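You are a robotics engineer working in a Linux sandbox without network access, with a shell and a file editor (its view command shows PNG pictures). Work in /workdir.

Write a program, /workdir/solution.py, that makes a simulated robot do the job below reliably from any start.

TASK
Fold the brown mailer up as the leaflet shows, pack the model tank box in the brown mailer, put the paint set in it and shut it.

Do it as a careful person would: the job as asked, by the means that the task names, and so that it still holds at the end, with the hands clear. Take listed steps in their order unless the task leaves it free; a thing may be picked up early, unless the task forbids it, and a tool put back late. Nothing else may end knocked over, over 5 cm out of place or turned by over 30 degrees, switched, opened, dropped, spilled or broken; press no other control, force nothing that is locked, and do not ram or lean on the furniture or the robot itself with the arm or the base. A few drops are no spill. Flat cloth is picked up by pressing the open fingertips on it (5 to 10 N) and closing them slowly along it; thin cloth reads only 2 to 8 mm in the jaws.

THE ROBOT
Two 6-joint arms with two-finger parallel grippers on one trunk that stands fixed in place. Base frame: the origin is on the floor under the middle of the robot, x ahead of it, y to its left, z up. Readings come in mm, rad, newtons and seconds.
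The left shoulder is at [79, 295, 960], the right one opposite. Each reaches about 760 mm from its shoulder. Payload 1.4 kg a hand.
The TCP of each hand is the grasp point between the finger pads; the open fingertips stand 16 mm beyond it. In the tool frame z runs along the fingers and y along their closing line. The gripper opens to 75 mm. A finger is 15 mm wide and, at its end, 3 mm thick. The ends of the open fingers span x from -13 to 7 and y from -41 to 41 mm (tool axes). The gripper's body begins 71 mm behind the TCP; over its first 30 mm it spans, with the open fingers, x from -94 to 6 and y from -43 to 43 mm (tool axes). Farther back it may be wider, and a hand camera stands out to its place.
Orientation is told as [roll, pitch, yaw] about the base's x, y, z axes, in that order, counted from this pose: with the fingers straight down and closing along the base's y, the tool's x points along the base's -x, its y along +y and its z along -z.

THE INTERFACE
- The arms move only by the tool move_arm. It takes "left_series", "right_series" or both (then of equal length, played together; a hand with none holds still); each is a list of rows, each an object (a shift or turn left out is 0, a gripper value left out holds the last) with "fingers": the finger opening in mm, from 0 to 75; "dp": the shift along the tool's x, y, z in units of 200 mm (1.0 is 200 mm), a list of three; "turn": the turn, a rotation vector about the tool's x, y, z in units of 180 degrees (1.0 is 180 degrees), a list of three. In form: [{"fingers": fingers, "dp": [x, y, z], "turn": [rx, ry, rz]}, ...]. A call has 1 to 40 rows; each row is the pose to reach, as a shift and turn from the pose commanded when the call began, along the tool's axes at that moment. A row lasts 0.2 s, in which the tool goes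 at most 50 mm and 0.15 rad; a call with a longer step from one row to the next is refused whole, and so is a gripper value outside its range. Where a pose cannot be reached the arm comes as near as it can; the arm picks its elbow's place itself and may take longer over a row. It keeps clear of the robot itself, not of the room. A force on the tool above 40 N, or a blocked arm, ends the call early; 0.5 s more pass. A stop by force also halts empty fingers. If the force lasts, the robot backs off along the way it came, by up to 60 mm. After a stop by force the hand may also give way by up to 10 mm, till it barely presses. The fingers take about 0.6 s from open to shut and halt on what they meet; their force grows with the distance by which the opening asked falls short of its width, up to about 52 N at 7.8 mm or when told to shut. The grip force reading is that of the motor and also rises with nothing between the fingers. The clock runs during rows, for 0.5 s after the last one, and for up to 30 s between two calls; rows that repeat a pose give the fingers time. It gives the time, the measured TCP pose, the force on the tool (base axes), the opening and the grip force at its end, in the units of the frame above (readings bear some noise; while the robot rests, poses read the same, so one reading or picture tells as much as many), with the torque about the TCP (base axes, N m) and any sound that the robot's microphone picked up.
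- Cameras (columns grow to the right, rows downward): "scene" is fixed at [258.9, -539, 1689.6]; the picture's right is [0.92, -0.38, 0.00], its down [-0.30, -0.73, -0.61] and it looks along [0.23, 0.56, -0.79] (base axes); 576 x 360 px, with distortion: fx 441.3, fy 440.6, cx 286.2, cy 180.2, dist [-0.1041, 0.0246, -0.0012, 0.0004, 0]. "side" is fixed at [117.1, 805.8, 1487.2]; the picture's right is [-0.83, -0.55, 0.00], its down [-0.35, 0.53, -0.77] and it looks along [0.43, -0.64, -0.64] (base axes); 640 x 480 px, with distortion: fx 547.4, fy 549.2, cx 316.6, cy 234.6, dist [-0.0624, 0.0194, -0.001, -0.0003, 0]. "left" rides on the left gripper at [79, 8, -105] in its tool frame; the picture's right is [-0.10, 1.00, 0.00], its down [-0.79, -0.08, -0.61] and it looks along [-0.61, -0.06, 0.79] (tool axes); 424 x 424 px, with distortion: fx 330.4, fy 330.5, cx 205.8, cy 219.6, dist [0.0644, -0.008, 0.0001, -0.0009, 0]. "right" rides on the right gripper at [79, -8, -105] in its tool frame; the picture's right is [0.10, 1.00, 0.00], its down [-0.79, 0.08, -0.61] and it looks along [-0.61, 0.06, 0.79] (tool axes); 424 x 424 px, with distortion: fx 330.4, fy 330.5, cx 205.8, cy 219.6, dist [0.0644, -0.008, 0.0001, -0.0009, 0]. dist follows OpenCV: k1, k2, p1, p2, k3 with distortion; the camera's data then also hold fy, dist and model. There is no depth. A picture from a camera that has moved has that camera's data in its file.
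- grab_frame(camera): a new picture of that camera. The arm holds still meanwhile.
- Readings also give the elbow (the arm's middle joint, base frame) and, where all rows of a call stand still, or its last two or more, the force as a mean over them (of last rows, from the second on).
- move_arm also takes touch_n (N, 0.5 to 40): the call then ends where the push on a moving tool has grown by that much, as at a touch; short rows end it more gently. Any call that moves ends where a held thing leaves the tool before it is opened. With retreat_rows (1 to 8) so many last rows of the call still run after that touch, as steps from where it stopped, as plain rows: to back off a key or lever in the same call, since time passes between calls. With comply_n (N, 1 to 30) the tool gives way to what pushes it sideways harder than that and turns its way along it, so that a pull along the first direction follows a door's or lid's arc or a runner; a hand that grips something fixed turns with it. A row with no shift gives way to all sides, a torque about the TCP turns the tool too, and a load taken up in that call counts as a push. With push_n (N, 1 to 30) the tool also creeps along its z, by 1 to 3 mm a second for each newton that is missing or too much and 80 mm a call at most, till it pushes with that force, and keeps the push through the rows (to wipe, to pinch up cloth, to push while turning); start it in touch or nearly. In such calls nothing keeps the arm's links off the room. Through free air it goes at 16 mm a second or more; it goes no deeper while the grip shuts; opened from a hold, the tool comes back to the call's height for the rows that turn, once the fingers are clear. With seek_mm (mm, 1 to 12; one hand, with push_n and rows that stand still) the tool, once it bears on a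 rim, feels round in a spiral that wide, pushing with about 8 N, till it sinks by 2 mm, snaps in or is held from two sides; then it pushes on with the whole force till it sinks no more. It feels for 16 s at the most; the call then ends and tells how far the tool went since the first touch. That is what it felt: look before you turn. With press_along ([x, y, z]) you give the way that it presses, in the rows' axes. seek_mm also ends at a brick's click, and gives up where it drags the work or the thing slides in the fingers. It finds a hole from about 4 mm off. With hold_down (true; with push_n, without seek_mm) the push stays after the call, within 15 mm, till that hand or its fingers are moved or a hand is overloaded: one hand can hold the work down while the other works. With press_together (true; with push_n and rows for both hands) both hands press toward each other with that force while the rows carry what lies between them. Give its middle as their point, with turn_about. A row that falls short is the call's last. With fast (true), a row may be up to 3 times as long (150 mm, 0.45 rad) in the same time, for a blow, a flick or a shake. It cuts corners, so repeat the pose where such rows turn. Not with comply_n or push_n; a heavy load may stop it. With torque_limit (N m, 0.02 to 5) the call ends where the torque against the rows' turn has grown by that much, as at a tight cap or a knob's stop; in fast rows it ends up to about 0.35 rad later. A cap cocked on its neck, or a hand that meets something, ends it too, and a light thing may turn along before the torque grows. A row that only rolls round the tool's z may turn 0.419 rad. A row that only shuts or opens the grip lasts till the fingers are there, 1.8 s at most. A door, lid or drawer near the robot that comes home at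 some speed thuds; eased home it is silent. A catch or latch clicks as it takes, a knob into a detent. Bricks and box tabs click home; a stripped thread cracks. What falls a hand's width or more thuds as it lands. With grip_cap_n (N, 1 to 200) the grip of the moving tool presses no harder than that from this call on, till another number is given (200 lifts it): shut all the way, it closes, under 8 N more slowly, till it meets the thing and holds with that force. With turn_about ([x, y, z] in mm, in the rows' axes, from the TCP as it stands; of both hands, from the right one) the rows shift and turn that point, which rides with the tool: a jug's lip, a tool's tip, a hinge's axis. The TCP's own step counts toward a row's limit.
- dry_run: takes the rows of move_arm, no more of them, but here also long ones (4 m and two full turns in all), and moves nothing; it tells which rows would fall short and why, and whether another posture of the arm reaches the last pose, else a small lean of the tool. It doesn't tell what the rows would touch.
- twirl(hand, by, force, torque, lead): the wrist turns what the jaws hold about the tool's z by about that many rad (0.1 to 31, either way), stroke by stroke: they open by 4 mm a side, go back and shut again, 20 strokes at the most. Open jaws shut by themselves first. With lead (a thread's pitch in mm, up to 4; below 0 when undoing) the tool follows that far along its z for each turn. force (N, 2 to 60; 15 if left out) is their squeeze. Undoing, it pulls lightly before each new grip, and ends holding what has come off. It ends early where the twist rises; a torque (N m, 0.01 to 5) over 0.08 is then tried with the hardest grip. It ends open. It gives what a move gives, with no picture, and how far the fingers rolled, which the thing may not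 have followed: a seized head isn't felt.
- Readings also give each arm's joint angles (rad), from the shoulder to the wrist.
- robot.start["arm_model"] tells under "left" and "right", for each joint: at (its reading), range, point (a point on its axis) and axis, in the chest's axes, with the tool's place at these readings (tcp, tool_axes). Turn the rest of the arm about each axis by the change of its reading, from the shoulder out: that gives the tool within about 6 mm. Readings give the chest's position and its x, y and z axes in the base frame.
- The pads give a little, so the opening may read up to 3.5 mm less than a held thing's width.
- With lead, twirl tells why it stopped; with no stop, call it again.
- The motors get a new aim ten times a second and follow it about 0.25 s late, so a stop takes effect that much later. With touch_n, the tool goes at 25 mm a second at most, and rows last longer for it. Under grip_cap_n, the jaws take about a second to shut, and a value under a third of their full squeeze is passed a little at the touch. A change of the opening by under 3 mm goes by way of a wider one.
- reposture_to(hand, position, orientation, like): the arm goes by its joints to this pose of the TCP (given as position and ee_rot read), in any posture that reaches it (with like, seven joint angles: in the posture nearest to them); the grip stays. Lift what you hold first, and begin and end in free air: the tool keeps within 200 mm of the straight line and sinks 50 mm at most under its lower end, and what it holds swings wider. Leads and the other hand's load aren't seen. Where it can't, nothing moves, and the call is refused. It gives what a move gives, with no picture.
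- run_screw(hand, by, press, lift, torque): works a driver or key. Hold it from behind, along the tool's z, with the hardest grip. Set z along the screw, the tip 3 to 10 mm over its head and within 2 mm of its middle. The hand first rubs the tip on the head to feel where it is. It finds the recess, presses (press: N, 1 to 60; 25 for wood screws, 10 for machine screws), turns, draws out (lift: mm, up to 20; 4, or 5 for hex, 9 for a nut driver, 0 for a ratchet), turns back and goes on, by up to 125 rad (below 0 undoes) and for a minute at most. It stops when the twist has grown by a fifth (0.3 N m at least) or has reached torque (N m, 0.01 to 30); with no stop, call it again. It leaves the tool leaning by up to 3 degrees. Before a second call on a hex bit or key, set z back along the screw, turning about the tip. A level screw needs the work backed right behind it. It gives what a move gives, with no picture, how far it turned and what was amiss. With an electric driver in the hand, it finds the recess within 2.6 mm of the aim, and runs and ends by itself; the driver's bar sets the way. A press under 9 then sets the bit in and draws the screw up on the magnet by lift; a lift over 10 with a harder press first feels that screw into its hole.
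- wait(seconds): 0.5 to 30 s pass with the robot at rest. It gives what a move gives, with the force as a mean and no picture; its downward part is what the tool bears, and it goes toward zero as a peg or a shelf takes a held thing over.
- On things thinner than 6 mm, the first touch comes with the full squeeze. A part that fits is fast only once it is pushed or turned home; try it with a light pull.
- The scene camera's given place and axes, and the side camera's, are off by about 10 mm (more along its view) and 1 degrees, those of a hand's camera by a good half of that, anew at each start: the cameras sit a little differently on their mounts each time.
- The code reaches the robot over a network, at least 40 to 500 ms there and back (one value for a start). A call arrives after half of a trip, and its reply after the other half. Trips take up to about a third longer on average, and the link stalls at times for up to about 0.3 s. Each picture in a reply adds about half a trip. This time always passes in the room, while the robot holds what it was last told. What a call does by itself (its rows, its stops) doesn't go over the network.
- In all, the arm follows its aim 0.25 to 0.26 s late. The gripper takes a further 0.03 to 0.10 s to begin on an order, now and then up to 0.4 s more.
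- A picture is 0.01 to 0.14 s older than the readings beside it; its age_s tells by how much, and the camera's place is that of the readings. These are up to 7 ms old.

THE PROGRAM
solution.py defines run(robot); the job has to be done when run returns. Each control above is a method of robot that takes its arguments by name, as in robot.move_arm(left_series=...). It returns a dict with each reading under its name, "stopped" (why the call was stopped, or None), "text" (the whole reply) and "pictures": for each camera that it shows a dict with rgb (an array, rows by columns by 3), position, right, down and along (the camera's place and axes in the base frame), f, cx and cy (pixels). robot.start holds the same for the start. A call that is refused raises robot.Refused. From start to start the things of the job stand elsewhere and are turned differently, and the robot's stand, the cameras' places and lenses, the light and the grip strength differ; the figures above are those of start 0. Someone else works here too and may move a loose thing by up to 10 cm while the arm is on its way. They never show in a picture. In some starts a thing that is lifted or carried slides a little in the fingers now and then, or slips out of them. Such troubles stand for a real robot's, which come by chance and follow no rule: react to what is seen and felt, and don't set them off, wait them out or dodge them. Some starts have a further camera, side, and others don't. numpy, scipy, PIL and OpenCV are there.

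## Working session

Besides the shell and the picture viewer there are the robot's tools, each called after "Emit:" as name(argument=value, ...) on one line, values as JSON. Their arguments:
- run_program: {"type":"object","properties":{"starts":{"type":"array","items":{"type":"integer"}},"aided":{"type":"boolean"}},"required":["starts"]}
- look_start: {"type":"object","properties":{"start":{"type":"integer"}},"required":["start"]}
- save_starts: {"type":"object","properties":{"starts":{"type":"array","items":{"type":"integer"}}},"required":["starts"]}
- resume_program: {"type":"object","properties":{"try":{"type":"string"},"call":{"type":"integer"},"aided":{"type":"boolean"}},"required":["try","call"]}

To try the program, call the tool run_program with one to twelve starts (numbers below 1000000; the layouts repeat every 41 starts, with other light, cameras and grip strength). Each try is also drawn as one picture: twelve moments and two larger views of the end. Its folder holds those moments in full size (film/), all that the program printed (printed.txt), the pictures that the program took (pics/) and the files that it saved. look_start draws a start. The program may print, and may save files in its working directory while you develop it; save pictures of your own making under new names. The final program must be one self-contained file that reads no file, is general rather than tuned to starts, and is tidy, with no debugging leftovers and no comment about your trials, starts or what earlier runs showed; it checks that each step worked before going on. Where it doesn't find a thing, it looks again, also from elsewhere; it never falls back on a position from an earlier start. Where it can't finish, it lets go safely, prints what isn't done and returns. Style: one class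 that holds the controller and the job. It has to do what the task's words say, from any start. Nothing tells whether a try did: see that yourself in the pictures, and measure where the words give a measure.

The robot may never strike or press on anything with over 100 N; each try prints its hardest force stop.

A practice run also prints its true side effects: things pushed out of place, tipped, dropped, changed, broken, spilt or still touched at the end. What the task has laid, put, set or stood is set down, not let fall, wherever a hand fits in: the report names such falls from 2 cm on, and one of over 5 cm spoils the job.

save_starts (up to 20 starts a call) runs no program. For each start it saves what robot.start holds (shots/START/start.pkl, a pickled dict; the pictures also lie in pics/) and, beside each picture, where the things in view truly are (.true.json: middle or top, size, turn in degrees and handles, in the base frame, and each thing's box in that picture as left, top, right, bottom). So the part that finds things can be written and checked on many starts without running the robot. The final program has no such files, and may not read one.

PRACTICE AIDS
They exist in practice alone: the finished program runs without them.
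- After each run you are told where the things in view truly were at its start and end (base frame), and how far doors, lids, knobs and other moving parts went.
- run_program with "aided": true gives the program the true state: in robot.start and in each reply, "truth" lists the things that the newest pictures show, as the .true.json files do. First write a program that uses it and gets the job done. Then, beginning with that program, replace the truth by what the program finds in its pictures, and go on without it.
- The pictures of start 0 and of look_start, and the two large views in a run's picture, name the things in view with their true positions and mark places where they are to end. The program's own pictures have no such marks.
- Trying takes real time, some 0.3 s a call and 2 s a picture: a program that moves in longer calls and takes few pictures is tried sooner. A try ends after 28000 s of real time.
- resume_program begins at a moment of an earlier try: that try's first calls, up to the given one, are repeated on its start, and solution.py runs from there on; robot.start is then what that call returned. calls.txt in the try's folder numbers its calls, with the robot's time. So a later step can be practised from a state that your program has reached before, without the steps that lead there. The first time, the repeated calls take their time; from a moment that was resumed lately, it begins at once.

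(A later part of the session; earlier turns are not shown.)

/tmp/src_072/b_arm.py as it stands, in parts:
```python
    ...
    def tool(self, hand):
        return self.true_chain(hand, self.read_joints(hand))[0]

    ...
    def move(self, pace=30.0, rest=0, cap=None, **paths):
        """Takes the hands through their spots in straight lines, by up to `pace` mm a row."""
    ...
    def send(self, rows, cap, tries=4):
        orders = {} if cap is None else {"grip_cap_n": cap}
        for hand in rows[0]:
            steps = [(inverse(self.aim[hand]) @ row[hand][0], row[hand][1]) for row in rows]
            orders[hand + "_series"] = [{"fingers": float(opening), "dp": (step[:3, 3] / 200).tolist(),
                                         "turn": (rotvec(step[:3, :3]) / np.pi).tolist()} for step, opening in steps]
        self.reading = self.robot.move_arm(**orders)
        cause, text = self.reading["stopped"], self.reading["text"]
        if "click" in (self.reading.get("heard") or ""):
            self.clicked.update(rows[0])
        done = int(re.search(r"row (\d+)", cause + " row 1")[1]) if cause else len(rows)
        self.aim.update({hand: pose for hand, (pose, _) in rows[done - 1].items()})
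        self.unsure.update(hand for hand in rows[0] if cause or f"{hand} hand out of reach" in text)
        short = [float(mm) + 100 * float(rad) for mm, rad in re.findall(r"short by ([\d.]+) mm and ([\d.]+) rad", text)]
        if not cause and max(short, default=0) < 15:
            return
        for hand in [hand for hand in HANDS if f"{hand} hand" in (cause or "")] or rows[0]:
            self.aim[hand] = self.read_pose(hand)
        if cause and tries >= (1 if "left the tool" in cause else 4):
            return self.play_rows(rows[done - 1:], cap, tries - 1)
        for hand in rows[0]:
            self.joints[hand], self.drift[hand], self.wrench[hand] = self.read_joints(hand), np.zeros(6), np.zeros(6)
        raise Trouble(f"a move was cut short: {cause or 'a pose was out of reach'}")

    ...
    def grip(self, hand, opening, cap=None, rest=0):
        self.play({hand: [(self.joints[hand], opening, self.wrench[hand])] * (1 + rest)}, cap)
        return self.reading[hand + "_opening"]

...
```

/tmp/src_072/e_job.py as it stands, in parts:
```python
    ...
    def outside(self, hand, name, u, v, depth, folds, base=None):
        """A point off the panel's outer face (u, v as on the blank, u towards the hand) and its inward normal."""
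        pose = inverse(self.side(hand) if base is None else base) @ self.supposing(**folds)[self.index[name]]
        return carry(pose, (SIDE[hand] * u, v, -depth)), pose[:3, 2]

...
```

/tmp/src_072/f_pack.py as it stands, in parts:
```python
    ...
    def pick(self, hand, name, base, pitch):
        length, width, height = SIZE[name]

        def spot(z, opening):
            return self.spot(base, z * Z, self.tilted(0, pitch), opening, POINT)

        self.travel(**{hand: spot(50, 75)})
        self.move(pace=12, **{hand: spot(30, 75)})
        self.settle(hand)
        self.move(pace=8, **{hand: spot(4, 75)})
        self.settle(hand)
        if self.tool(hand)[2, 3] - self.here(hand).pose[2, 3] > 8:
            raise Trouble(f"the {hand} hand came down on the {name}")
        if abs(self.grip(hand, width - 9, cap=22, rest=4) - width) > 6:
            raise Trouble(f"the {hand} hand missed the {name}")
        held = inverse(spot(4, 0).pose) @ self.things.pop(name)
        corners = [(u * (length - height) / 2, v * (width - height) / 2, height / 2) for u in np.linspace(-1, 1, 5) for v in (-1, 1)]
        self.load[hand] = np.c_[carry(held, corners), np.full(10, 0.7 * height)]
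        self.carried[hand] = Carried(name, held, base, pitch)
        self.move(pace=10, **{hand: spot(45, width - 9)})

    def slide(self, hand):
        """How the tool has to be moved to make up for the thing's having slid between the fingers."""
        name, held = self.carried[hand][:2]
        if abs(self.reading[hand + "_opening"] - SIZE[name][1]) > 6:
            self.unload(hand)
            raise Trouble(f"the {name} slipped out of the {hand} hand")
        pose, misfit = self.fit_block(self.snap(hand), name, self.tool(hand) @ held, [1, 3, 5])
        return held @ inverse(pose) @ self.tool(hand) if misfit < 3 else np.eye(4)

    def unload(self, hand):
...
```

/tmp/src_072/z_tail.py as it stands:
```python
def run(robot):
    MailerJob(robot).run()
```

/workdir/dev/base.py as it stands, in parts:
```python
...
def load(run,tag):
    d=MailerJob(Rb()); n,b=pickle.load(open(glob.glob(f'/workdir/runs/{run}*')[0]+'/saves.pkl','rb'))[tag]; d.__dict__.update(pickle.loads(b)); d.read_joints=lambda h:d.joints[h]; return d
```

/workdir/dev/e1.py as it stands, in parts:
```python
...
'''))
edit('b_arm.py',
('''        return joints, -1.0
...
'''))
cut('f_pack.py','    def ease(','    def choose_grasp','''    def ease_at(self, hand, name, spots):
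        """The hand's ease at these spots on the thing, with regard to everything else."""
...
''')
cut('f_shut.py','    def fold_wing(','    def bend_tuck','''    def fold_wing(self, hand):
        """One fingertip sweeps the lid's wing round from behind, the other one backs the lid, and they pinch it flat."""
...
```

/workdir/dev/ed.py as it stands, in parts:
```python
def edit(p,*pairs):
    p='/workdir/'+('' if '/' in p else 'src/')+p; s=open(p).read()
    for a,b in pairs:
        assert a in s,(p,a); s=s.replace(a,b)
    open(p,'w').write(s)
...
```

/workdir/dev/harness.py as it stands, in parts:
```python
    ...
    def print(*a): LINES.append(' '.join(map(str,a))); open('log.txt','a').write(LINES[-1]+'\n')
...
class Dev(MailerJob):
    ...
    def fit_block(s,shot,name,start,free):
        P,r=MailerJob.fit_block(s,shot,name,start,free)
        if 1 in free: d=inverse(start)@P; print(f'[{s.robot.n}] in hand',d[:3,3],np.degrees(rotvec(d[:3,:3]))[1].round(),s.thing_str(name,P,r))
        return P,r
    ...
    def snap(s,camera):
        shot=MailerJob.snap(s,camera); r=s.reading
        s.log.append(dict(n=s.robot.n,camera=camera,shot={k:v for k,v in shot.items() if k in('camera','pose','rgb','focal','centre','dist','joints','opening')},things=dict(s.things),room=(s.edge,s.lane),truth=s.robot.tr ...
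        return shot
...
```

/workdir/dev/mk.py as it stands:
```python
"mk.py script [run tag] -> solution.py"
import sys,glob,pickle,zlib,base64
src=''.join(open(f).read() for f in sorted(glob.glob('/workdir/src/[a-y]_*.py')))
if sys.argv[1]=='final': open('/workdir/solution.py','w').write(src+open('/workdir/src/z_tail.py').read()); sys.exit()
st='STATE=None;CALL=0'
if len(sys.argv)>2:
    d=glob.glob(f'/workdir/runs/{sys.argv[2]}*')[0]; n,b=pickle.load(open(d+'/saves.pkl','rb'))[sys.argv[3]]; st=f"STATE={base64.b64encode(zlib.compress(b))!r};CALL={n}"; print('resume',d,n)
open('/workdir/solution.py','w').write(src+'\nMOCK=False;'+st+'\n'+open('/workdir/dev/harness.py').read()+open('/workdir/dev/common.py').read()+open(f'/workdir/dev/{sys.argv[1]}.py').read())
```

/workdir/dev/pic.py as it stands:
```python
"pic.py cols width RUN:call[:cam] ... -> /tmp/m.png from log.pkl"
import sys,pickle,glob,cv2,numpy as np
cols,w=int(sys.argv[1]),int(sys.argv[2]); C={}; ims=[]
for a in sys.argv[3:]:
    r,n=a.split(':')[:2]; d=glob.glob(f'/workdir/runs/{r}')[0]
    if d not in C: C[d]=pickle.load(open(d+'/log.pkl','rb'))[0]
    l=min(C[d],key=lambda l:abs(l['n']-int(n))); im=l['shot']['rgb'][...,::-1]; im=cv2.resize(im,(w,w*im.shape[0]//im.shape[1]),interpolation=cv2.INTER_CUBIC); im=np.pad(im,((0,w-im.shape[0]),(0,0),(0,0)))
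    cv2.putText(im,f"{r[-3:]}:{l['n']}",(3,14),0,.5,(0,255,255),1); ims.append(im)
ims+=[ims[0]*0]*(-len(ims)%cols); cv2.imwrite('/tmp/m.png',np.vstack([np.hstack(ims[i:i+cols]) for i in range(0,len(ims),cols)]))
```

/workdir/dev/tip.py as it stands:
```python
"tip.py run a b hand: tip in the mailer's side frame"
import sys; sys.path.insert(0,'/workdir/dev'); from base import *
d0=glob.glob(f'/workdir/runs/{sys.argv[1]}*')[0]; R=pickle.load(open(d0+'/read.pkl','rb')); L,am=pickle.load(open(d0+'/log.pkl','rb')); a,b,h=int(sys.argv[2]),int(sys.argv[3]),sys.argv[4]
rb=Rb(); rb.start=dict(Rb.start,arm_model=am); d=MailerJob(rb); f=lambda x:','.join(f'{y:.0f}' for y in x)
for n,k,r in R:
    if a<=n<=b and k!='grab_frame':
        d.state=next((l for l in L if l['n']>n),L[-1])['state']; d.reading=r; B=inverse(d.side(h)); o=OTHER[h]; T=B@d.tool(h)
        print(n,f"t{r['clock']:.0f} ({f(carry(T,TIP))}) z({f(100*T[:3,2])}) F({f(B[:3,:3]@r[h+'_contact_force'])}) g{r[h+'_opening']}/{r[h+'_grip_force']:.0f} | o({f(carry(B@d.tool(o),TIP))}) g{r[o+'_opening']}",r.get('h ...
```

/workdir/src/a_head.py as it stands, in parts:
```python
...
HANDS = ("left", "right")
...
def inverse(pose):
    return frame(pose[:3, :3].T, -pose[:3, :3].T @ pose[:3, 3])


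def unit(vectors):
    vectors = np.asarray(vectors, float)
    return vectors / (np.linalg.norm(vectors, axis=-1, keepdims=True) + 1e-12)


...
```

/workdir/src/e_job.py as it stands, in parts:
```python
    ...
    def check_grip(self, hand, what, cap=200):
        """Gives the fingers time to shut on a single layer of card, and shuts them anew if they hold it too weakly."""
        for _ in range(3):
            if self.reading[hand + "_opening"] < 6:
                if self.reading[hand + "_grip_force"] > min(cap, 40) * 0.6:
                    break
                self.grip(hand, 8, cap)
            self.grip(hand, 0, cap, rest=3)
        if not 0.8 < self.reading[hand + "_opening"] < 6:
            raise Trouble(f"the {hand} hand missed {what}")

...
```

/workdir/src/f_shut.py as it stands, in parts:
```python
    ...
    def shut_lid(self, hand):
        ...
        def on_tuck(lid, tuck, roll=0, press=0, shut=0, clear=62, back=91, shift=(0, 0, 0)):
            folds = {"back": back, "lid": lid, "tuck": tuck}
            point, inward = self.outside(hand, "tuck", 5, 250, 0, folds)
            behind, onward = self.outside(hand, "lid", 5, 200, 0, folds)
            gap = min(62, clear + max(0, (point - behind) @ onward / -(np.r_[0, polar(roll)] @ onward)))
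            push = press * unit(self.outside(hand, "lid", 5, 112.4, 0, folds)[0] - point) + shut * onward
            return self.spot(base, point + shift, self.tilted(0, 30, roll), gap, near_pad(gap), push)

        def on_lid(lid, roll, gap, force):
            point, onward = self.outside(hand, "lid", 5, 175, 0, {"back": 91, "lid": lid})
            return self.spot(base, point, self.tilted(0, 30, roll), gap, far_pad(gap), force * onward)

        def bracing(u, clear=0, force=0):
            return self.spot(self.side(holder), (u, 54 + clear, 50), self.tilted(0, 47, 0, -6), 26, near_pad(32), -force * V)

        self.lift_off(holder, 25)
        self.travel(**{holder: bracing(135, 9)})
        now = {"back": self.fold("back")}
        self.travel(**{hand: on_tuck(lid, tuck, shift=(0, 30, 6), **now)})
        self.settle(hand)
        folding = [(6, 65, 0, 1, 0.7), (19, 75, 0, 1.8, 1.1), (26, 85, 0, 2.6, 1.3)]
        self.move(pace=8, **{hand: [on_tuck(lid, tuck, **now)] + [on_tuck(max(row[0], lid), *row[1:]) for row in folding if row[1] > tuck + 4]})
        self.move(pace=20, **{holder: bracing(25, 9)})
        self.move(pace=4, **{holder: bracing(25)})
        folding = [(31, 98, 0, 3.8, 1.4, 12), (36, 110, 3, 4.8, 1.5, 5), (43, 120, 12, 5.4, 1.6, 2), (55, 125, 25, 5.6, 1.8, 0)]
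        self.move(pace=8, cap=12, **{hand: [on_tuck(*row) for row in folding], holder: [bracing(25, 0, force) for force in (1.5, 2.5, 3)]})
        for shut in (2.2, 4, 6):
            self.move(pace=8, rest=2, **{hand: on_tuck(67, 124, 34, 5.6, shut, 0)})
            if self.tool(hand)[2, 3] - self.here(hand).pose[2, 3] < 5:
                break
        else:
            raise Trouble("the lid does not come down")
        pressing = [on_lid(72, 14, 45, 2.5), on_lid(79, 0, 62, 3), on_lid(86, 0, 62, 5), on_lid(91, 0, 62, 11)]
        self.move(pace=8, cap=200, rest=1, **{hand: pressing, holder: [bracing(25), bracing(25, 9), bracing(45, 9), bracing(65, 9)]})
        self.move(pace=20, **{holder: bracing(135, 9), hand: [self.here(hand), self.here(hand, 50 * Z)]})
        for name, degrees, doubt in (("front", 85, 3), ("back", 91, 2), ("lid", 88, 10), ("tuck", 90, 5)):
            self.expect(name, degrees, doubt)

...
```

```bash
cd /workdir; python - <<'E'
import sys; sys.path.insert(0,'/workdir/dev'); from ed import *
edit('f_shut.py',('''            point, inward = self.outside(hand, "tuck", 5, 250, 0, folds)
''','''            point = self.outside(hand, "tuck", 5, 250, 0, folds)[0]
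'''),('''            push = press * unit(self.outside(hand, "lid", 5, 112.4, 0, folds)[0] - point) + shut * onward
''','''            push = press * np.cross(U, onward) + shut * onward
'''),('[(6, 65, 0, 1, 0.7), (19, 75, 0, 1.8, 1.1), (26, 85, 0, 2.6, 1.3)]','[(6, 65, 0, 1.1, 0.4), (19, 75, 0, 2, 0.4), (26, 85, 0, 2.9, 0.2)]'),
('''[(31, 98, 0, 3.8, 1.4, 12), (36, 110, 3, 4.8, 1.5, 5), (43, 120, 12, 5.4, 1.6, 2), (55, 125, 25, 5.6, 1.8, 0)]''',
'''[(29, 98, 0, 3.6, 0.3, 10), (31, 110, 0, 3.9, 0.9, 4), (33, 122, 4, 3.7, 1.6, 1), (37, 135, 14, 3.3, 2.3, 0),
                   (52, 135, 28, 3.1, 2.5, 0)]'''),
('holder: [bracing(25, 0, force) for force in (1.5, 2.5, 3)]','holder: bracing(25, 0, 1.5)'),
('for shut in (2.2, 4, 6):','for shut in (2.6, 4.5, 6.5):'),('on_tuck(67, 124, 34, 5.6, shut, 0)','on_tuck(66, 135, 40, 3, shut, 0)'),
('''        pressing = [on_lid(72, 14, 45, 2.5), on_lid(79, 0, 62, 3), on_lid(86, 0, 62, 5), on_lid(91, 0, 62, 11)]
        self.move(pace=8, cap=200, rest=1, **{hand: pressing, holder: [bracing(25), bracing(25, 9), bracing(45, 9), bracing(65, 9)]})
''','''        self.move(pace=8, **{hand: [on_lid(69, 30, 38, 2.8), on_lid(73, 20, 45, 2.8), on_lid(77, 10, 53, 3)], holder: bracing(25)})
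        self.move(pace=8, cap=200, rest=1, **{hand: [on_lid(82, 0, 62, 4), on_lid(91, 0, 62, 11)], holder: bracing(25, 9)})
'''))
edit('b_arm.py',('''for hand in [hand for hand in HANDS if f"{hand} hand" in (cause or "")] or rows[0]:''','''for hand in {hand for hand in HANDS if f"{hand} hand" in (cause or "")} | set(rows[0]):'''))
E
python - <<'E'
import sys; sys.path.insert(0,'/workdir/dev'); from base import *
d=load('072_start124','shut the lid')
for h in HANDS:
    p,n=d.outside(h,'lid',5,200,0,{'back':91,'lid':40}); print(n,np.cross(U,n),unit(d.outside(h,'lid',5,112,0,{'back':91,'lid':40})[0]-p))
E
sh dev/go.sh t1 | grep -E 'shut_lid|Could|Err'; python dev/mk.py t2 072_start124 "shut the lid"
```

```text
[-0.  -0.8 -0.7] [ 0.   0.7 -0.8] [ 0.   0.7 -0.8]
[ 0.  -0.8 -0.7] [ 0.   0.7 -0.8] [-0.   0.7 -0.8]
shut_lid:1516 l n11 J6:36 room15   fing  
shut_lid:1522 l n6 J6:42 room17 ARM19  fing lw:-16,tuck:-14,lid:-12,li:5 | BODY lw:-16,tuck:-14,lid:-12
shut_lid:1523 l n3 J6:46 room31 ARM16  fing lw:-16,tuck:-15,lid:-12,back:-3 | BODY lw:-16,tuck:-15,lid:-12
shut_lid:1526 r n10 J4:46  ARM15  fing tuck:-10 | BODY tuck:-4
shut_lid:1526 l n10 J6:46 room36 ARM15  fing lw:-16,tuck:-14,lid:-12,back:-3 | BODY lw:-16,tuck:-14,lid:-12
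shut_lid:1533 l n6 J6:46 room36 ARM37  fing lw:-16,tuck:-14,lid:-12,back:-3 | BODY lw:-16,tuck:-14,lid:-12
shut_lid:1534 l n5 J6:46 room29 ARM31  fing tuck:-16,lw:-16,lid:-12,back:1 | BODY tuck:-16,lw:-16,lid:-12
shut_lid:1535 l n9 J6:42 room15   fing tuck:-14,lw:-11,lid:-10,back:6 | BODY tuck:-14,lw:-11,lid:-10
resume /workdir/runs/072_start124 416
```

Emit:
resume_program(try="072_start124", call=416, aided=true)

```text
start 124: the program ran to its end; ended at 818 s after 74 calls; force stops 0; side effects: none; picture: runs/076_start124/film.png
truly, at the start (base frame, mm): brown mailer middle [441.0, 35.0, 751.0], turned -84.0 degrees; model tank box middle [449.0, 315.0, 760.0], turned -140.0 degrees; brown mailer inside top [445.0, 35.0, 753.0], turned -84.0 degrees; paint set middle [556.0, -229.0, 758.0], turned -12.0 degrees; brown mailer left front ear middle [350.0, 134.0, 751.0], turned to -0.0 degrees (shut 90.0, open 0.0); brown mailer left inner wall middle [423.0, 220.0, 751.0], turned to -0.0 degrees (shut 90.0, open 0.0); brown mailer left wall top middle [426.0, 187.0, 751.0], turned to -0.0 degrees (shut 90.0, open 0.0); brown mailer left outer wall middle [429.0, 153.0, 751.0], turned to -0.0 degrees (shut 90.0, open 0.0); brown mailer front wall middle [359.0, 27.0, 751.0], turned to 0.0 degrees (shut 90.0, open 0.0); brown mailer left back ear middle [510.0, 149.0, 751.0], turned to 0.0 degrees (shut 90.0, open 0.0); brown mailer back wall middle [522.0, 43.0, 751.0], turned to -0.0 degrees (shut 90.0, open 0.0); brown mailer left lid wing middle [593.0, 149.0, 751.0], turned to 0.0 degrees (shut 90.0, open 0.0); brown mailer right front ear middle [371.0, -80.0, 751.0], turned to -0.0 degrees (shut 90.0, open 0.0); brown mailer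 lid middle [602.0, 50.0, 751.0], turned to -0.0 degrees (shut 90.0, open 0.0); brown mailer right outer wall middle [452.0, -84.0, 751.0], turned to -0.0 degrees (shut 90.0, open 0.0); brown mailer right back ear middle [531.0, -65.0, 751.0], turned to 0.0 degrees (shut 90.0, open 0.0)
truly, at the end (base frame, mm): brown mailer middle [361.0, -15.0, 751.0], turned -97.0 degrees; model tank box middle [366.0, -9.0, 763.0], turned 81.0 degrees; paint set middle [365.0, -14.0, 782.0], turned 84.0 degrees; brown mailer left wall top middle [372.0, 69.0, 813.0], turned to 88.3 degrees (shut 90.0, open 0.0); brown mailer left outer wall middle [372.0, 72.0, 782.0], turned to 89.5 degrees (shut 90.0, open 0.0); brown mailer left inner wall middle [371.0, 65.0, 783.0], turned to 91.0 degrees (shut 90.0, open 0.0); brown mailer left lid wing middle [371.0, 61.0, 789.0], turned to 91.1 degrees (shut 90.0, open 0.0); brown mailer back wall middle [411.0, -22.0, 782.0], turned to 91.2 degrees (shut 90.0, open 0.0); brown mailer lid middle [361.0, -15.0, 812.0], turned to 89.8 degrees (shut 90.0, open 0.0); brown mailer tuck flap middle [312.0, -9.0, 784.0], turned to 89.8 degrees (shut 90.0, open 0.0); brown mailer right wall top middle [350.0, -100.0, 813.0], turned to 84.4 degrees (shut 90.0, open 0.0); brown mailer front wall middle [309.0, -9.0, 782.0], turned to 88.8 degrees (shut 90.0, open 0.0); brown mailer right lid wing middle [352.0, -91.0, 789.0], turned to 91.5 degrees (shut 90.0, open 0.0); brown mailer right front ear middle [321.0, -96.0, 781.0], turned to 89.4 degrees (shut 90.0, open 0.0); brown mailer right outer wall middle [350.0, -103.0, 782.0], turned to 89.6 degrees (shut 90.0, open 0.0); brown mailer right inner wall middle [351.0, -96.0, 784.0], turned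 to 94.9 degrees (shut 90.0, open 0.0)
truly, parts that move: brown mailer left front ear turns from 90 (shut) to 0 (open) degrees: -0 at the start, -0 to 89.5 on the way, 89.4 at the end; brown mailer left inner wall turns from 90 (shut) to 0 (open) degrees: -0 at the start, -0 to 93.4 on the way, 91 at the end; brown mailer left wall top turns from 90 (shut) to 0 (open) degrees: -0 at the start, -0 to 88.8 on the way, 88.3 at the end; brown mailer left outer wall turns from 90 (shut) to 0 (open) degrees: -0 at the start, -0 to 89.9 on the way, 89.5 at the end; brown mailer front wall turns from 90 (shut) to 0 (open) degrees: 0 at the start, 0 to 89.7 on the way, 88.8 at the end; brown mailer left back ear turns from 90 (shut) to 0 (open) degrees: 0 at the start, 0 to 89.5 on the way, 89.4 at the end; brown mailer back wall turns from 90 (shut) to 0 (open) degrees: -0 at the start, -0 to 91.3 on the way, 91.2 at the end; brown mailer left lid wing turns from 90 (shut) to 0 (open) degrees: 0 at the start, 0 to 91.2 on the way, 91.1 at the end
x troubles 0
```

```bash
cd /workdir; tail -n +6 runs/076_start124/log.txt | cut -c1-170
```

```text
[441 t768] shut r q72 e(3,3,-1) lid=1 tuck=49
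[446 t778] shut_lid:1521.1 r(0,73,192) m(-0,0,0) F(-5,7,3) g61.9/0 back=83 lid=2 tuck=49 lt=89 li=91
[448 t780] shut_lid:1521.2 r(-0,36,177) m(-1,2,0) F(-2,3,1) g61.9/0 back=91 lid=9 tuck=58
[450 t782] shut_lid:1521.3 r(-0,16,159) m(-1,6,2) F(-2,3,3) g61.9/0 lid=19 tuck=74
[452 t783] shut_lid:1521.4 r(0,6,144) m(-1,6,3) F(-2,1,4) g62.3/0 lid=27 tuck=85
[454 t785] shut_lid:1522.1 l(24,77,52) m(1,-3,-1) F(0,-0,-1) g26.2/0 
[456 t787] shut_lid:1523.1 l(25,76,55) m(1,5,1) F(0,4,-1) g26.1/0 
[458 t788] shut_lid:1526.1 r(3,-1,130) m(2,1,1) F(3,-2,4) g58.9/4 l(24,71,54) m(1,1,0) F(0,4,-0) g25.8/0 lid=36 tuck=89 x=367
[460 t789] shut_lid:1526.2 r(3,-6,116) m(2,-3,-4) F(-1,0,6) g47.2/2 l(25,71,53) m(2,0,-1) F(1,6,-0) g26.1/0 tuck=108
[462 t790] shut_lid:1526.3 r(2,-4,113) m(1,-2,-2) F(-2,2,4) g39.4/2 l(25,71,53) m(2,0,-1) F(1,5,0) g26.1/0 tuck=121
[464 t792] shut_lid:1526.4 r(2,-7,106) m(2,-5,-4) F(-0,1,3) g31.7/2 l(25,71,53) m(2,0,-1) F(1,5,-0) g26.1/0 lid=42 tuck=134
[466 t793] shut_lid:1526.5 r(3,-14,93) m(2,-2,-2) F(-2,1,3) g31.8/3 l(25,71,53) m(2,0,-1) F(1,4,-1) g26.1/0 lid=56
[468 t795] shut_lid:1528.1 r(2,-18,76) m(1,-0,-2) F(0,-3,6) g33.6/3 lid=69
[470 t797] shut_lid:1533.1 r(-0,-25,79) m(-1,0,1) F(1,2,-1) g37.0/4 l(24,70,54) m(0,-1,0) F(0,-0,-1) g26.2/0 tuck=126 x=364
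[472 t799] shut_lid:1533.2 r(1,-32,74) m(0,-1,-2) F(2,-1,2) g45.8/3 l(24,70,54) m(0,-1,0) F(1,0,-1) g26.2/0 lid=74 tuck=102
[474 t800] shut_lid:1533.3 r(1,-37,71) m(0,-0,-3) F(4,-2,2) g52.8/1 l(24,70,54) m(0,-1,0) F(1,0,-1) g26.2/0 lid=80 tuck=98 x=362
[476 t801] shut_lid:1534.1 r(1,-39,70) m(1,3,-4) F(-1,-0,2) g62.2/0 l(23,79,54) m(-0,-1,0) F(-0,-4,1) g26.2/0 lid=86 tuck=93
[478 t802] shut_lid:1534.2 r(3,-42,63) m(2,1,-1) F(3,-1,17) g61.8/0 l(23,79,54) m(-0,-1,0) F(1,-4,-0) g26.2/0 lid=91 tuck=88
[480 t804] shut_lid:1535.1 l(134,78,52) m(1,-1,-1) F(-0,-5,0) g26.2/0 r(1,-41,65) m(1,2,1) F(2,-2,4) g61.9/0 
[482 t806] shut_lid:1535.2 l(134,78,53) m(1,-1,-1) F(-1,-4,-1) g26.2/0 r(2,-43,114) m(1,0,0) F(-0,-0,-2) g62.0/0 lid=89 tuck=91
[484 t808] shut r q87 e(1,-5,-1) lid=85/89 tuck=91
[490 t818] shut r q87 e(1,-5,-1) lid=85/90 tuck=90
x
[490 t818] end front=89 back=91 lid=90 tuck=90 lo=90 lt=88 li=91 lw=91 rfe=89 ro=90 rt=84 ri=95 rw=92 x=361 y=-15 yaw=-97
```

```bash
cd /workdir; sed -i 's/(33, 122, 4, 3.7, 1.6, 1), (37, 135, 14, 3.3, 2.3, 0)/(33, 121, 4, 3.7, 1.6, 1), (37, 132, 13, 3.4, 2.2, 0)/; s/(52, 135, 28, 3.1, 2.5, 0)/(52, 132, 27, 3.2, 2.4, 0)/; s/on_tuck(66, 135, 40, 3, shut, 0)/on_tuck(66, 132, 39, 3.1, shut, 0)/; s/on_lid(69, 30, 38, 2.8), on_lid(73, 20, 45, 2.8), on_lid(77, 10, 53, 3)/on_lid(69, 30, 39, 2.8), on_lid(73, 20, 46, 2.8), on_lid(77, 10, 54, 3)/; s/("front", 85, 3)/("front", 87, 3)/' src/f_shut.py; cat > dev/t2.py <<'E'
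WATCH.update(shut_lid=(2,'right'))
SKIP+=["find the mailer","make room","lay the blank out","raise the front wall","raise the back wall","close the right side","close the left side","pack the model tank box"]
def script(d):
    d.st('begin',HANDS,True)
    d.run()
E
python dev/mk.py t2 072_start138 "pack the paint set"
```

```text
resume /workdir/runs/072_start138 313
```

Emit:
resume_program(try="072_start138", call=313, aided=true)

```text
start 138: the program ran to its end; ended at 930 s after 217 calls; force stops 0; side effects: none; picture: runs/077_start138/film.png
truly, at the start (base frame, mm): brown mailer middle [352.0, -45.0, 751.0], turned -82.0 degrees; model tank box middle [354.0, 335.0, 760.0], turned 98.0 degrees; brown mailer inside top [356.0, -44.0, 753.0], turned -82.0 degrees; paint set middle [644.0, -171.0, 758.0], turned 157.0 degrees; brown mailer left inner wall middle [325.0, 139.0, 751.0], turned to -0.0 degrees (shut 90.0, open 0.0); brown mailer left wall top middle [330.0, 107.0, 751.0], turned to -0.0 degrees (shut 90.0, open 0.0); brown mailer left outer wall middle [335.0, 73.0, 751.0], turned to -0.0 degrees (shut 90.0, open 0.0); brown mailer left front ear middle [257.0, 50.0, 751.0], turned to -0.0 degrees (shut 90.0, open 0.0); brown mailer right front ear middle [288.0, -163.0, 751.0], turned to -0.0 degrees (shut 90.0, open 0.0); brown mailer left back ear middle [416.0, 74.0, 751.0], turned to 0.0 degrees (shut 90.0, open 0.0); brown mailer front wall middle [271.0, -56.0, 751.0], turned to 0.0 degrees (shut 90.0, open 0.0); brown mailer right outer wall middle [370.0, -162.0, 751.0], turned to -0.0 degrees (shut 90.0, open 0.0); brown mailer right wall top middle [375.0, -196.0, 751.0], turned to -0.0 degrees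 (shut 90.0, open 0.0); brown mailer right inner wall middle [379.0, -228.0, 751.0], turned to -0.0 degrees (shut 90.0, open 0.0); brown mailer right back ear middle [448.0, -139.0, 751.0], turned to 0.0 degrees (shut 90.0, open 0.0); brown mailer back wall middle [433.0, -32.0, 751.0], turned to -0.0 degrees (shut 90.0, open 0.0)
truly, at the end (base frame, mm): brown mailer middle [371.0, -44.0, 751.0], turned -98.0 degrees; model tank box middle [375.0, -41.0, 763.0], turned -99.0 degrees; brown mailer inside top [375.0, -45.0, 753.0], turned -98.0 degrees; paint set middle [375.0, -46.0, 782.0], turned -98.0 degrees; brown mailer right wall top middle [359.0, -129.0, 813.0], turned to 85.0 degrees (shut 90.0, open 0.0); brown mailer right front ear middle [330.0, -125.0, 781.0], turned to 89.4 degrees (shut 90.0, open 0.0); brown mailer right outer wall middle [359.0, -132.0, 782.0], turned to 89.6 degrees (shut 90.0, open 0.0); brown mailer right inner wall middle [360.0, -125.0, 783.0], turned to 94.3 degrees (shut 90.0, open 0.0); brown mailer right lid wing middle [361.0, -120.0, 789.0], turned to 91.3 degrees (shut 90.0, open 0.0); brown mailer right back ear middle [387.0, -133.0, 780.0], turned to 89.5 degrees (shut 90.0, open 0.0); brown mailer left wall top middle [383.0, 40.0, 813.0], turned to 85.8 degrees (shut 90.0, open 0.0); brown mailer left front ear middle [354.0, 44.0, 781.0], turned to 89.4 degrees (shut 90.0, open 0.0); brown mailer lid middle [371.0, -44.0, 811.0], turned to 90.2 degrees (shut 90.0, open 0.0); brown mailer left outer wall middle [383.0, 43.0, 782.0], turned to 89.6 degrees (shut 90.0, open 0.0); brown mailer left inner wall middle [382.0, 36.0, 783.0], turned to 93.5 degrees (shut 90.0, open 0.0); mailer leaflet middle [600.0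, 348.0, 883.0], turned -92.0 degrees
truly, parts that move: brown mailer left inner wall turns from 90 (shut) to 0 (open) degrees: -0 at the start, -0.3 to 112.1 on the way, 93.5 at the end; brown mailer left wall top turns from 90 (shut) to 0 (open) degrees: -0 at the start, -1.6 to 97.9 on the way, 85.8 at the end; brown mailer left outer wall turns from 90 (shut) to 0 (open) degrees: -0 at the start, -4.9 to 90.4 on the way, 89.6 at the end; brown mailer left front ear turns from 90 (shut) to 0 (open) degrees: -0 at the start, -1.2 to 167.2 on the way, 89.4 at the end; brown mailer right front ear turns from 90 (shut) to 0 (open) degrees: -0 at the start, -0 to 168 on the way, 89.4 at the end; brown mailer left back ear turns from 90 (shut) to 0 (open) degrees: 0 at the start, -36.9 to 172 on the way, 89.5 at the end; brown mailer front wall turns from 90 (shut) to 0 (open) degrees: 0 at the start, 0 to 132.1 on the way, 89.1 at the end; brown mailer right outer wall turns from 90 (shut) to 0 (open) degrees: -0 at the start, -0.1 to 90 on the way, 89.6 at the end
The mailer is folded, packed and shut. troubles 1
```

```bash
cd /workdir; cat runs/077_start138/log.txt | cut -c1-170
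```

```text
  reposture 314
  reposture 315
[317 t598] begin front=89 back=84 lfe=89 lbe=89 lo=90 lt=87 li=92 rt=86 rw=2 x=386 y=-44 yaw=-56
== pack the paint set 317
[334 t628] pack r q61 e(3,3,1)
[336] find_thing r paint r0.4 at [ 656. -178.] e[1. 7. 0.] 1 tilt0
Could not pack the paint set yet: the right hand missed the paint set
  in pack:1750 pick:1391 l(175,-298,171) m(-1,-2,-3) F(-0,-1,1) g75.1/0 r(-76,294,5) m(1,-0,-2) F(-1,1,-1) g54.5/0
[345 t642]   truth back=84 lfe=89 lbe=89 lo=90 lt=87 li=92 rbe=89 rw=2 x=388 y=-42 yaw=-135
[354 t656] script r q61 e(3,3,2)
[358] lies_inside r paint rinf
[375 t688] pack r q58 e(4,3,2)
[377] find_thing r paint r0.4 at [ 658. -178.] e[3. 8. 0.] 2 tilt0
[385] in hand [-2.  0. -5.] -6.0 paint r1.1 at [ 657. -179.] e[ 6.  8. -7.] 1 tilt1
[387] in hand [ 0.1  0.  -3.8] -6.0 paint r1.6 at [382. -44.] e[-0.  3. -2.] 1 tilt5
[395 t722] pack r q60 e(3,5,2)
[397] lies_inside r paint r1.2 at [391. -40.] e[5. 4. 0.] 2 tilt0
== fold the left wing 397
[412 t745] close_wing l q67
[414 t747] close_wing l q63 e(-1,4,1) lid=2/-0 lw=2
[422 t765] close_wing l q49 lid=1 lw=23
[430 t782] close_wing l q56 lid=1 lw=92
[435 t790] close_wing l q61
== fold the right wing 435
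[449 t810] close_wing r q55
[451 t812] close_wing r q57 e(2,4,2) lid=3/-0 rw=4
[461 t831] close_wing r q58 e(1,9,1) lid=-2 rw=90
[466 t839] close_wing r q59 e(-0,5,1) lw=82/96
== shut the lid 466
[469 t844] shut l q43
  land hold_side rise1 l(80,-35,68) m(2,-1,-2) F(1,1,11) g20.5/0 [117.  20. -69.]
[475 t855] shut r q68 e(2,8,1) lid=-1 tuck=1
[486 t873] shut r q67 e(3,6,2) lid=1 tuck=50
[493 t885] shut_lid:1521.2 r(-1,36,176) m(-2,2,-1) F(-2,4,2) g62.1/0 back=91 lid=9 tuck=59 lw=96 ri=94 rw=91 x=377 yaw=-102
[495 t888] shut_lid:1521.4 r(0,5,143) m(-0,5,2) F(-2,2,4) g62.0/0 lid=27 tuck=85
[497 t890] shut_lid:1522.1 l(24,79,53) m(1,0,-1) F(1,-2,-0) g26.4/0 
[499 t891] shut_lid:1523.1 l(25,74,53) m(2,4,-1) F(-0,8,-3) g26.2/0 
[501 t893] shut_lid:1526.2 r(2,-6,118) m(2,-4,-2) F(1,-1,8) g47.1/2 l(24,70,52) m(1,-1,-2) F(-1,5,-0) g26.1/0 lid=34 tuck=103 x=380 y=-45 yaw=-99
[503 t894] shut_lid:1526.4 r(1,-7,107) m(1,-4,-3) F(-1,1,3) g32.8/4 l(24,69,51) m(1,-2,-2) F(0,4,0) g26.8/0 lid=42 tuck=132 x=378
[505 t896] shut_lid:1526.5 r(3,-14,93) m(2,-1,-1) F(-1,1,5) g34.1/2 l(24,69,51) m(1,-2,-2) F(-0,4,-1) g26.4/0 lid=55
[507 t898] shut_lid:1528.1 r(4,-17,76) m(4,1,-2) F(2,-3,4) g34.1/4 lid=69 tuck=135
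[509 t900] shut_lid:1533.2 r(1,-30,74) m(1,2,-1) F(3,-3,4) g49.3/5 l(24,70,51) m(1,-0,-3) F(-1,3,-1) g26.7/0 lid=72 tuck=105 rfe=89 x=374
[511 t901] shut_lid:1533.3 r(1,-36,71) m(1,2,-3) F(3,-3,3) g54.0/1 l(24,70,51) m(1,-0,-2) F(-0,4,-0) g26.7/0 lid=79 tuck=99 rt=85 y=-43
[513 t903] shut_lid:1534.2 r(3,-42,63) m(2,1,-1) F(3,-3,18) g61.9/0 l(24,81,53) m(1,2,-0) F(1,-4,1) g26.7/0 lid=91 tuck=88 x=371
[515 t906] shut_lid:1535.2 l(134,79,54) m(0,-0,1) F(-1,-2,-1) g26.7/0 r(0,-42,114) m(-0,2,-0) F(1,-1,-2) g61.6/0 lid=88 tuck=91
[517 t908] shut r q87 lid=84/88 tuck=94
[523 t918] shut r q85 lid=83/90 tuck=92
The mailer is folded, packed and shut.
[530 t930] end lid=90 lfe=89 lo=90 lt=86 li=94 rfe=89 rbe=90 ro=90 rt=85 ri=94 rw=91 x=371 y=-44 yaw=-98
```

```bash
cd /workdir; python dev/tip.py 077_start138 340 347 right; python dev/tip.py 077_start138 414 422 left; grep -h "in hand" runs/072*/log.txt | cut -c1-110 | awk '{print}' | head -50; python dev/pic.py 4 420 072*138:300 072*138:303 072*142:307 072*142:309
```

```text
340 t638 (-79,293,33) z(-42,49,-77) F(-0,-1,0) g75.2/0 | o(-175,-298,172) g75.1 
341 t640 (-78,292,8) z(-41,49,-77) F(-1,-0,1) g75.2/0 | o(-175,-298,171) g75.1 
342 t641 (-77,295,8) z(-41,49,-76) F(0,-0,2) g75.2/0 | o(-175,-298,171) g75.1 
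343 t642 (-76,294,5) z(-41,49,-77) F(-1,1,-1) g54.5/0 | o(-175,-298,171) g75.1 
346 t644 (-76,293,4) z(-41,49,-77) F(2,-2,0) g43.5/17 | o(-175,-298,171) g75.1 
347 t645 (-76,293,4) z(-41,49,-77) F(2,-2,1) g43.5/18 | o(-175,-298,171) g75.1 
415 t751 (143,108,124) z(-88,-0,-47) F(-0,-0,2) g54.0/0 | o(-33,-51,25) g2.2 
416 t752 (118,109,109) z(-88,0,-47) F(1,0,1) g54.0/0 | o(-33,-51,25) g2.2 
417 t756 (83,32,108) z(-88,1,-47) F(1,3,-1) g53.8/0 | o(-34,-52,24) g2.2 
418 t758 (38,41,111) z(-88,0,-47) F(3,-3,2) g20.9/0 | o(-34,-53,24) g2.2 
419 t760 (36,46,109) z(-88,-0,-48) F(3,-1,1) g7.3/45 | o(-34,-53,24) g2.2 
420 t763 (116,14,112) z(-88,0,-47) F(-1,2,-1) g74.7/0 | o(-34,-53,24) g2.2 
421 t765 (166,-41,226) z(-55,15,-82) F(1,1,-1) g74.7/0 | o(-34,-53,24) g2.2 
[300] in hand [ 3.5  0.  -2.2] -1.0 model r0.4 at [425. 420.] e[ 7.  3. -3.] -0 tilt1
[302] in hand [ 3.4  0.  -2.6] -1.0 model r0.5 at [384.  37.] e[ 3. -1. -3.] 0 tilt1
[341] in hand [-6.6 -0.  -1.2] -1.0 paint r0.2 at [ 568. -237.] e[ 0. -2. -3.] -0 tilt0
[343] in hand [-4.4 -0.   1.9] -1.0 paint r0.8 at [384.  39.] e[ 2. -1.  1.] -1 tilt0
[331] in hand [ 1.6 -0.  -5. ] 1.0 model r0.8 at [378. 289.] e[11.  2. -4.] -1 tilt1
[333] in hand [ 1.8  0.  -4.9] 0.0 model r0.5 at [383. -98.] e[ 3. -4. -1.] -1 tilt2
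[391] in hand [ 3.  -0.  -8.2] -7.0 paint r1.2 at [ 632. -300.] e[ -3. -11.  -5.] -2 tilt1
[393] in hand [ 3.4  0.  -6.9] -6.0 paint r1.4 at [ 388. -104.] e[ 1. -1. -3.] -1 tilt5
[329] in hand [ 2.5 -0.  -2.2] 2.0 model r3.3 at [354. 308.] e[ 3. -0. -1.] 0 tilt1
[331] in hand [ 2.1  0.  -2.2] 2.0 model r3.2 at [384. -79.] e[-0. -5. -1.] 0 tilt1
[387] in hand [-1.   0.  -3.2] -2.0 paint r1.7 at [ 636. -266.] e[-1. -4. -5.] -0 tilt1
[389] in hand [-1.   0.  -3.3] -0.0 paint r0.6 at [395. -92.] e[-2.  1. -2.] -1 tilt1
[314] in hand [ 0.8  0.  -3.3] -0.0 model r0.7 at [354. 339.] e[-4.  3. -1.] 0 tilt1
[316] in hand [ 2.1  0.  -4.2] -0.0 model r0.5 at [386. -47.] e[ 1. -3. -1.] 1 tilt1
[361] in hand [ 0.6 -0.   0.2] 1.0 paint r0.3 at [ 579. -281.] e[ 4.  7. -3.] 1 tilt1
[363] in hand [ 0.2 -0.  -0.1] 2.0 paint r1.5 at [390. -47.] e[ 0.  3. -1.] 1 tilt1
[304] in hand [-3.9  0.   0.6] 0.0 model r0.5 at [418. 471.] e[ 7.  1. -2.] -1 tilt0
[306] in hand [-2.7  0.   0.8] -1.0 model r0.4 at [386. 107.] e[ 4. -2. -1.] -1 tilt1
[342] in hand [ 3.7  0.  -4.9] -7.0 paint r1.9 at [ 627. -135.] e[-9. -5. -3.] -1 tilt1
[345] in hand [-5.4 -0.  -9.9] -9.0 paint r1.6 at [395. 101.] e[ 2.  4. -5.] -0 tilt5
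[327] in hand [ 1.  -0.  -0.2] -1.0 model r0.3 at [327. 384.] e[ 1.  6. -2.] -1 tilt0
[329] in hand [ 3.3  0.  -5. ] -3.0 model r1.0 at [387.  -6.] e[ 1. -3.  0.] -1 tilt2
[364] in hand [ 4.   0.  -2.4] -6.0 paint r1.9 at [ 629. -247.] e[-4. -3. -4.] -1 tilt1
[367] in hand [  0.1   0.  -10.1] -0.0 paint r1.2 at [391.   5.] e[-1.  2.  1.] -0 tilt7
[302] in hand [3.  0.  2.4] -0.0 model r0.8 at [539. 401.] e[-0.  2.  2.] 1 tilt0
[304] in hand [2.3 0.  3.6] -0.0 model r1.0 at [402.  95.] e[ 1. -0.  2.] 1 tilt0
[360] in hand [ 2.9 -0.   1. ] -1.0 paint r1.7 at [ 570. -146.] e[-3.  4.  2.] 1 tilt1
[362] in hand [-3.   0.  -2.5] -1.0 paint r1.1 at [405.  92.] e[-1.  2.  0.] 0 tilt1
[308] in hand [ 2.3  0.  -1.4] 0.0 model r0.6 at [326. 357.] e[ 8. -0. -2.] -2 tilt0
[310] in hand [ 1.1  0.  -0.1] -0.0 model r0.6 at [381. -26.] e[ 1. -3. -1.] -1 tilt0
[347] in hand [ 6.8 -0.  -9.2] 0.0 paint r1.0 at [ 597. -284.] e[-0. -2. -7.] -2 tilt1
[349] in hand [ 2.4  0.  -7.4] 3.0 paint r2.1 at [384. -33.] e[ 4. -2. -4.] -1 tilt1
[318] in hand [ 0.3  0.  -2.8] -0.0 model r0.6 at [361. 374.] e[-6.  4. -1.] 1 tilt0
[320] in hand [ 0.3  0.  -2.3] 0.0 model r1.2 at [383.  -8.] e[ 1. -1. -0.] 1 tilt0
[358] in hand [ 6.2  0.  -1.9] 1.0 paint r2.0 at [ 636. -212.] e[ 7.  7. -3.] 1 tilt1
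[360] in hand [2.1 0.  1.2] 1.0 paint r0.7 at [385.  -6.] e[-0. -0.  1.] 1 tilt1
[300] in hand [ 1.  -0.  -3.6] 2.0 model r3.4 at [325. 350.] e[-10.   5.  -1.] 1 tilt0
[303] in hand [ 0.5  0.  -2.6] 2.0 model r3.6 at [388. -35.] e[ 1. -2.  0.] 1 tilt1
[342] in hand [-4.2  0.  -9.1] -7.0 paint r1.2 at [ 658. -178.] e[10.  9. -9.] 2 tilt1
[345] in hand [ 1.   0.  -6.1] -6.0 paint r1.7 at [387. -41.] e[ 0.  3. -2.] 2 tilt6
[338] in hand [1.3 0.  1.3] 0.0 model r0.5 at [323. 449.] e[6. 2. 0.] -1 tilt0
[340] in hand [ 0.9 -0.  -1.8] 3.0 model r0.6 at [386.  69.] e[ 1. -3.  0.] -1 tilt2
[401] in hand [-3.4  0.  -5.4] -6.0 paint r1.0 at [ 629. -149.] e[-2. -2. -5.] -1 tilt1
[403] in hand [-3.1  0.  -3.7] -5.0 paint r1.2 at [387.  67.] e[-1. -1. -3.] -1 tilt5
[307] in hand [-3.7 -0.  -1.7] -3.0 model r4.6 at [320. 286.] e[ 7.  2. -2.] -2 tilt0
[309] in hand [ -2.8   0.  -10. ] -12.0 model r1.9 at [ 390. -102.] e[ -0.  -1. -10.] -1 tilt1
[367] in hand [-3.   0.  -3.4] 0.0 paint r0.8 at [ 636. -280.] e[ 4. -3. -3.] -1 tilt1
[369] in hand [ 3.1  0.  -0.2] -2.0 paint r0.7 at [ 381. -106.] e[-2. -0.  1.] -1 tilt1
```

View /tmp/m.png

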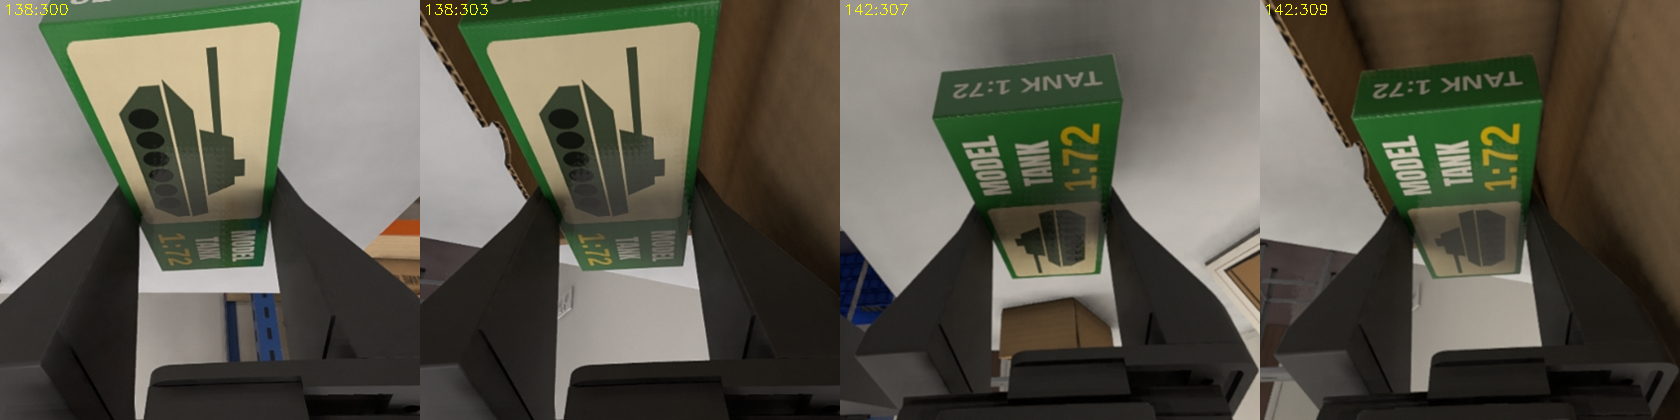

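```bash
cd /workdir; python - <<'E'
import sys; sys.path.insert(0,'/workdir/dev'); from ed import *
edit('f_pack.py',('''        if abs(self.grip(hand, width - 9, cap=22, rest=4) - width) > 6:
''','''        for _ in range(3):
            opening = self.grip(hand, width - 9, cap=22, rest=4)
            if self.reading[hand + "_grip_force"] > 12:
                break
        if abs(opening - width) > 6:
'''),('''        pose, misfit = self.fit_block(self.snap(hand), name, self.tool(hand) @ held, [1, 3, 5])
        return held @ inverse(pose) @ self.tool(hand) if misfit < 3 else np.eye(4)
''','''        shot, start = self.snap(hand), self.tool(hand) @ held
        shifted, turned = (self.fit_block(shot, name, start, free) for free in ([3, 5], [1, 3, 5]))
        pose, misfit = turned if turned[1] < shifted[1] - 2 else shifted
        return held @ inverse(pose) @ self.tool(hand) if misfit < 4.5 else np.eye(4)
'''))
edit('/workdir/dev/harness.py'.replace('/workdir/',''),("if 1 in free: d=","if 5 in free: d="))
E
cat > /tmp/ih.py <<'E'
import sys; sys.path.insert(0,'/workdir/dev'); from vis import *
print(open('/workdir/dev/vis.py').read()[:1800])
E
sed -n 1,30p dev/vis.py | cut -c1-260
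```

```text
"vision test bed on logged looks"
import pickle,glob,sys,numpy as np,cv2,time
sys.path.insert(0,'/workdir/dev'); from mock import *
for k in('fit','learn_fingertips'): setattr(Dev,k,getattr(MailerJob,k))
def prep(D,l):
    s=l['shot']; p=dict(rgb=s['rgb'],right=U,down=V,along=Z,position=(0,0,0),f=1,cx=0,cy=0); sh=MailerJob.prepare(D,'scene',p); sh.update(s); return sh
def looks(pat,want=lambda l:'look' in l['where'][-3:] and l['camera'] in HANDS):
    for d in sorted(glob.glob('/workdir/runs/'+pat)):
        L,am=pickle.load(open(d+'/log.pkl','rb')); rb=Rb(); rb.start=dict(Rb.start,arm_model=am); D=Dev(Spy(rb)); known={}
        for l in L:
            T={t['name'].replace('brown mailer ',''):t for t in l['truth']}; m=T.get('brown mailer'); fresh={n:T[t]['now'] for n,t in TN.items() if t in T}
            if not want(l) or not m: continue
            D.state=l['state'].copy(); D.spread=l['spread'].copy(); prior=D.state.copy(); D.place(frame(turn(Z,m['yaw']),np.add(m['centre'],(*l['bias'],0))),2)
            for n,a in fresh.items(): D.expect(n,a,1)
            kid=[n for n in('right wing','left wing','tuck','lid') if n in fresh]
            if 'back' not in fresh and kid:
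                def err(b):
                    P=D.supposing(back=b); e=0
                    for n in kid:
                        p=D.panels[D.index[n]]; q=carry(inverse(P[D.index[n]]),np.add(T[TN[n]]['pivot'],(*l['bias'],0)))-p.pivot; e+=(np.cross(q,p.axis)**2).sum()
                    return e
                fresh['back']=min(np.arange(-2,96,.5),key=err); D.expect('back',fresh['back'],1)
            yield d.split('/')[-1],l,D,prior,fresh,m
def draw(D,sh,z=2):
    im=cv2.resize(sh['rgb'][...,::-1],None,fx=z,fy=z,interpolation=cv2.INTER_CUBIC); e=D.edges_in_view(sh); st,S,ag=D.edge_strength(sh,e,2.5)
    for p,k,s,a in zip(e.pixels,e.kinds,S.max(1),ag): cv2.circle(im,tuple(((p+.5)*z-.5).round().astype(int).tolist()),2 if s>.7 else 1,[(0,255,0),(255,255,0),(255,0,255)][k] if s>.7 else (0,0,255) if a else (99,99,99),-1)
    return im
def sheet(ims,cols,w=None):
    ims=[cv2.resize(i,(w,i.shape[0]*w//i.shape[1]),interpolation=cv2.INTER_AREA) if w else i for i in ims]; ims+=[ims[0]*0]*(-len(ims)%cols); cv2.imwrite('/tmp/m.png',np.vstack([np.hstack(ims[i:i+cols]) for i in range(0,len(ims),cols)]))
```

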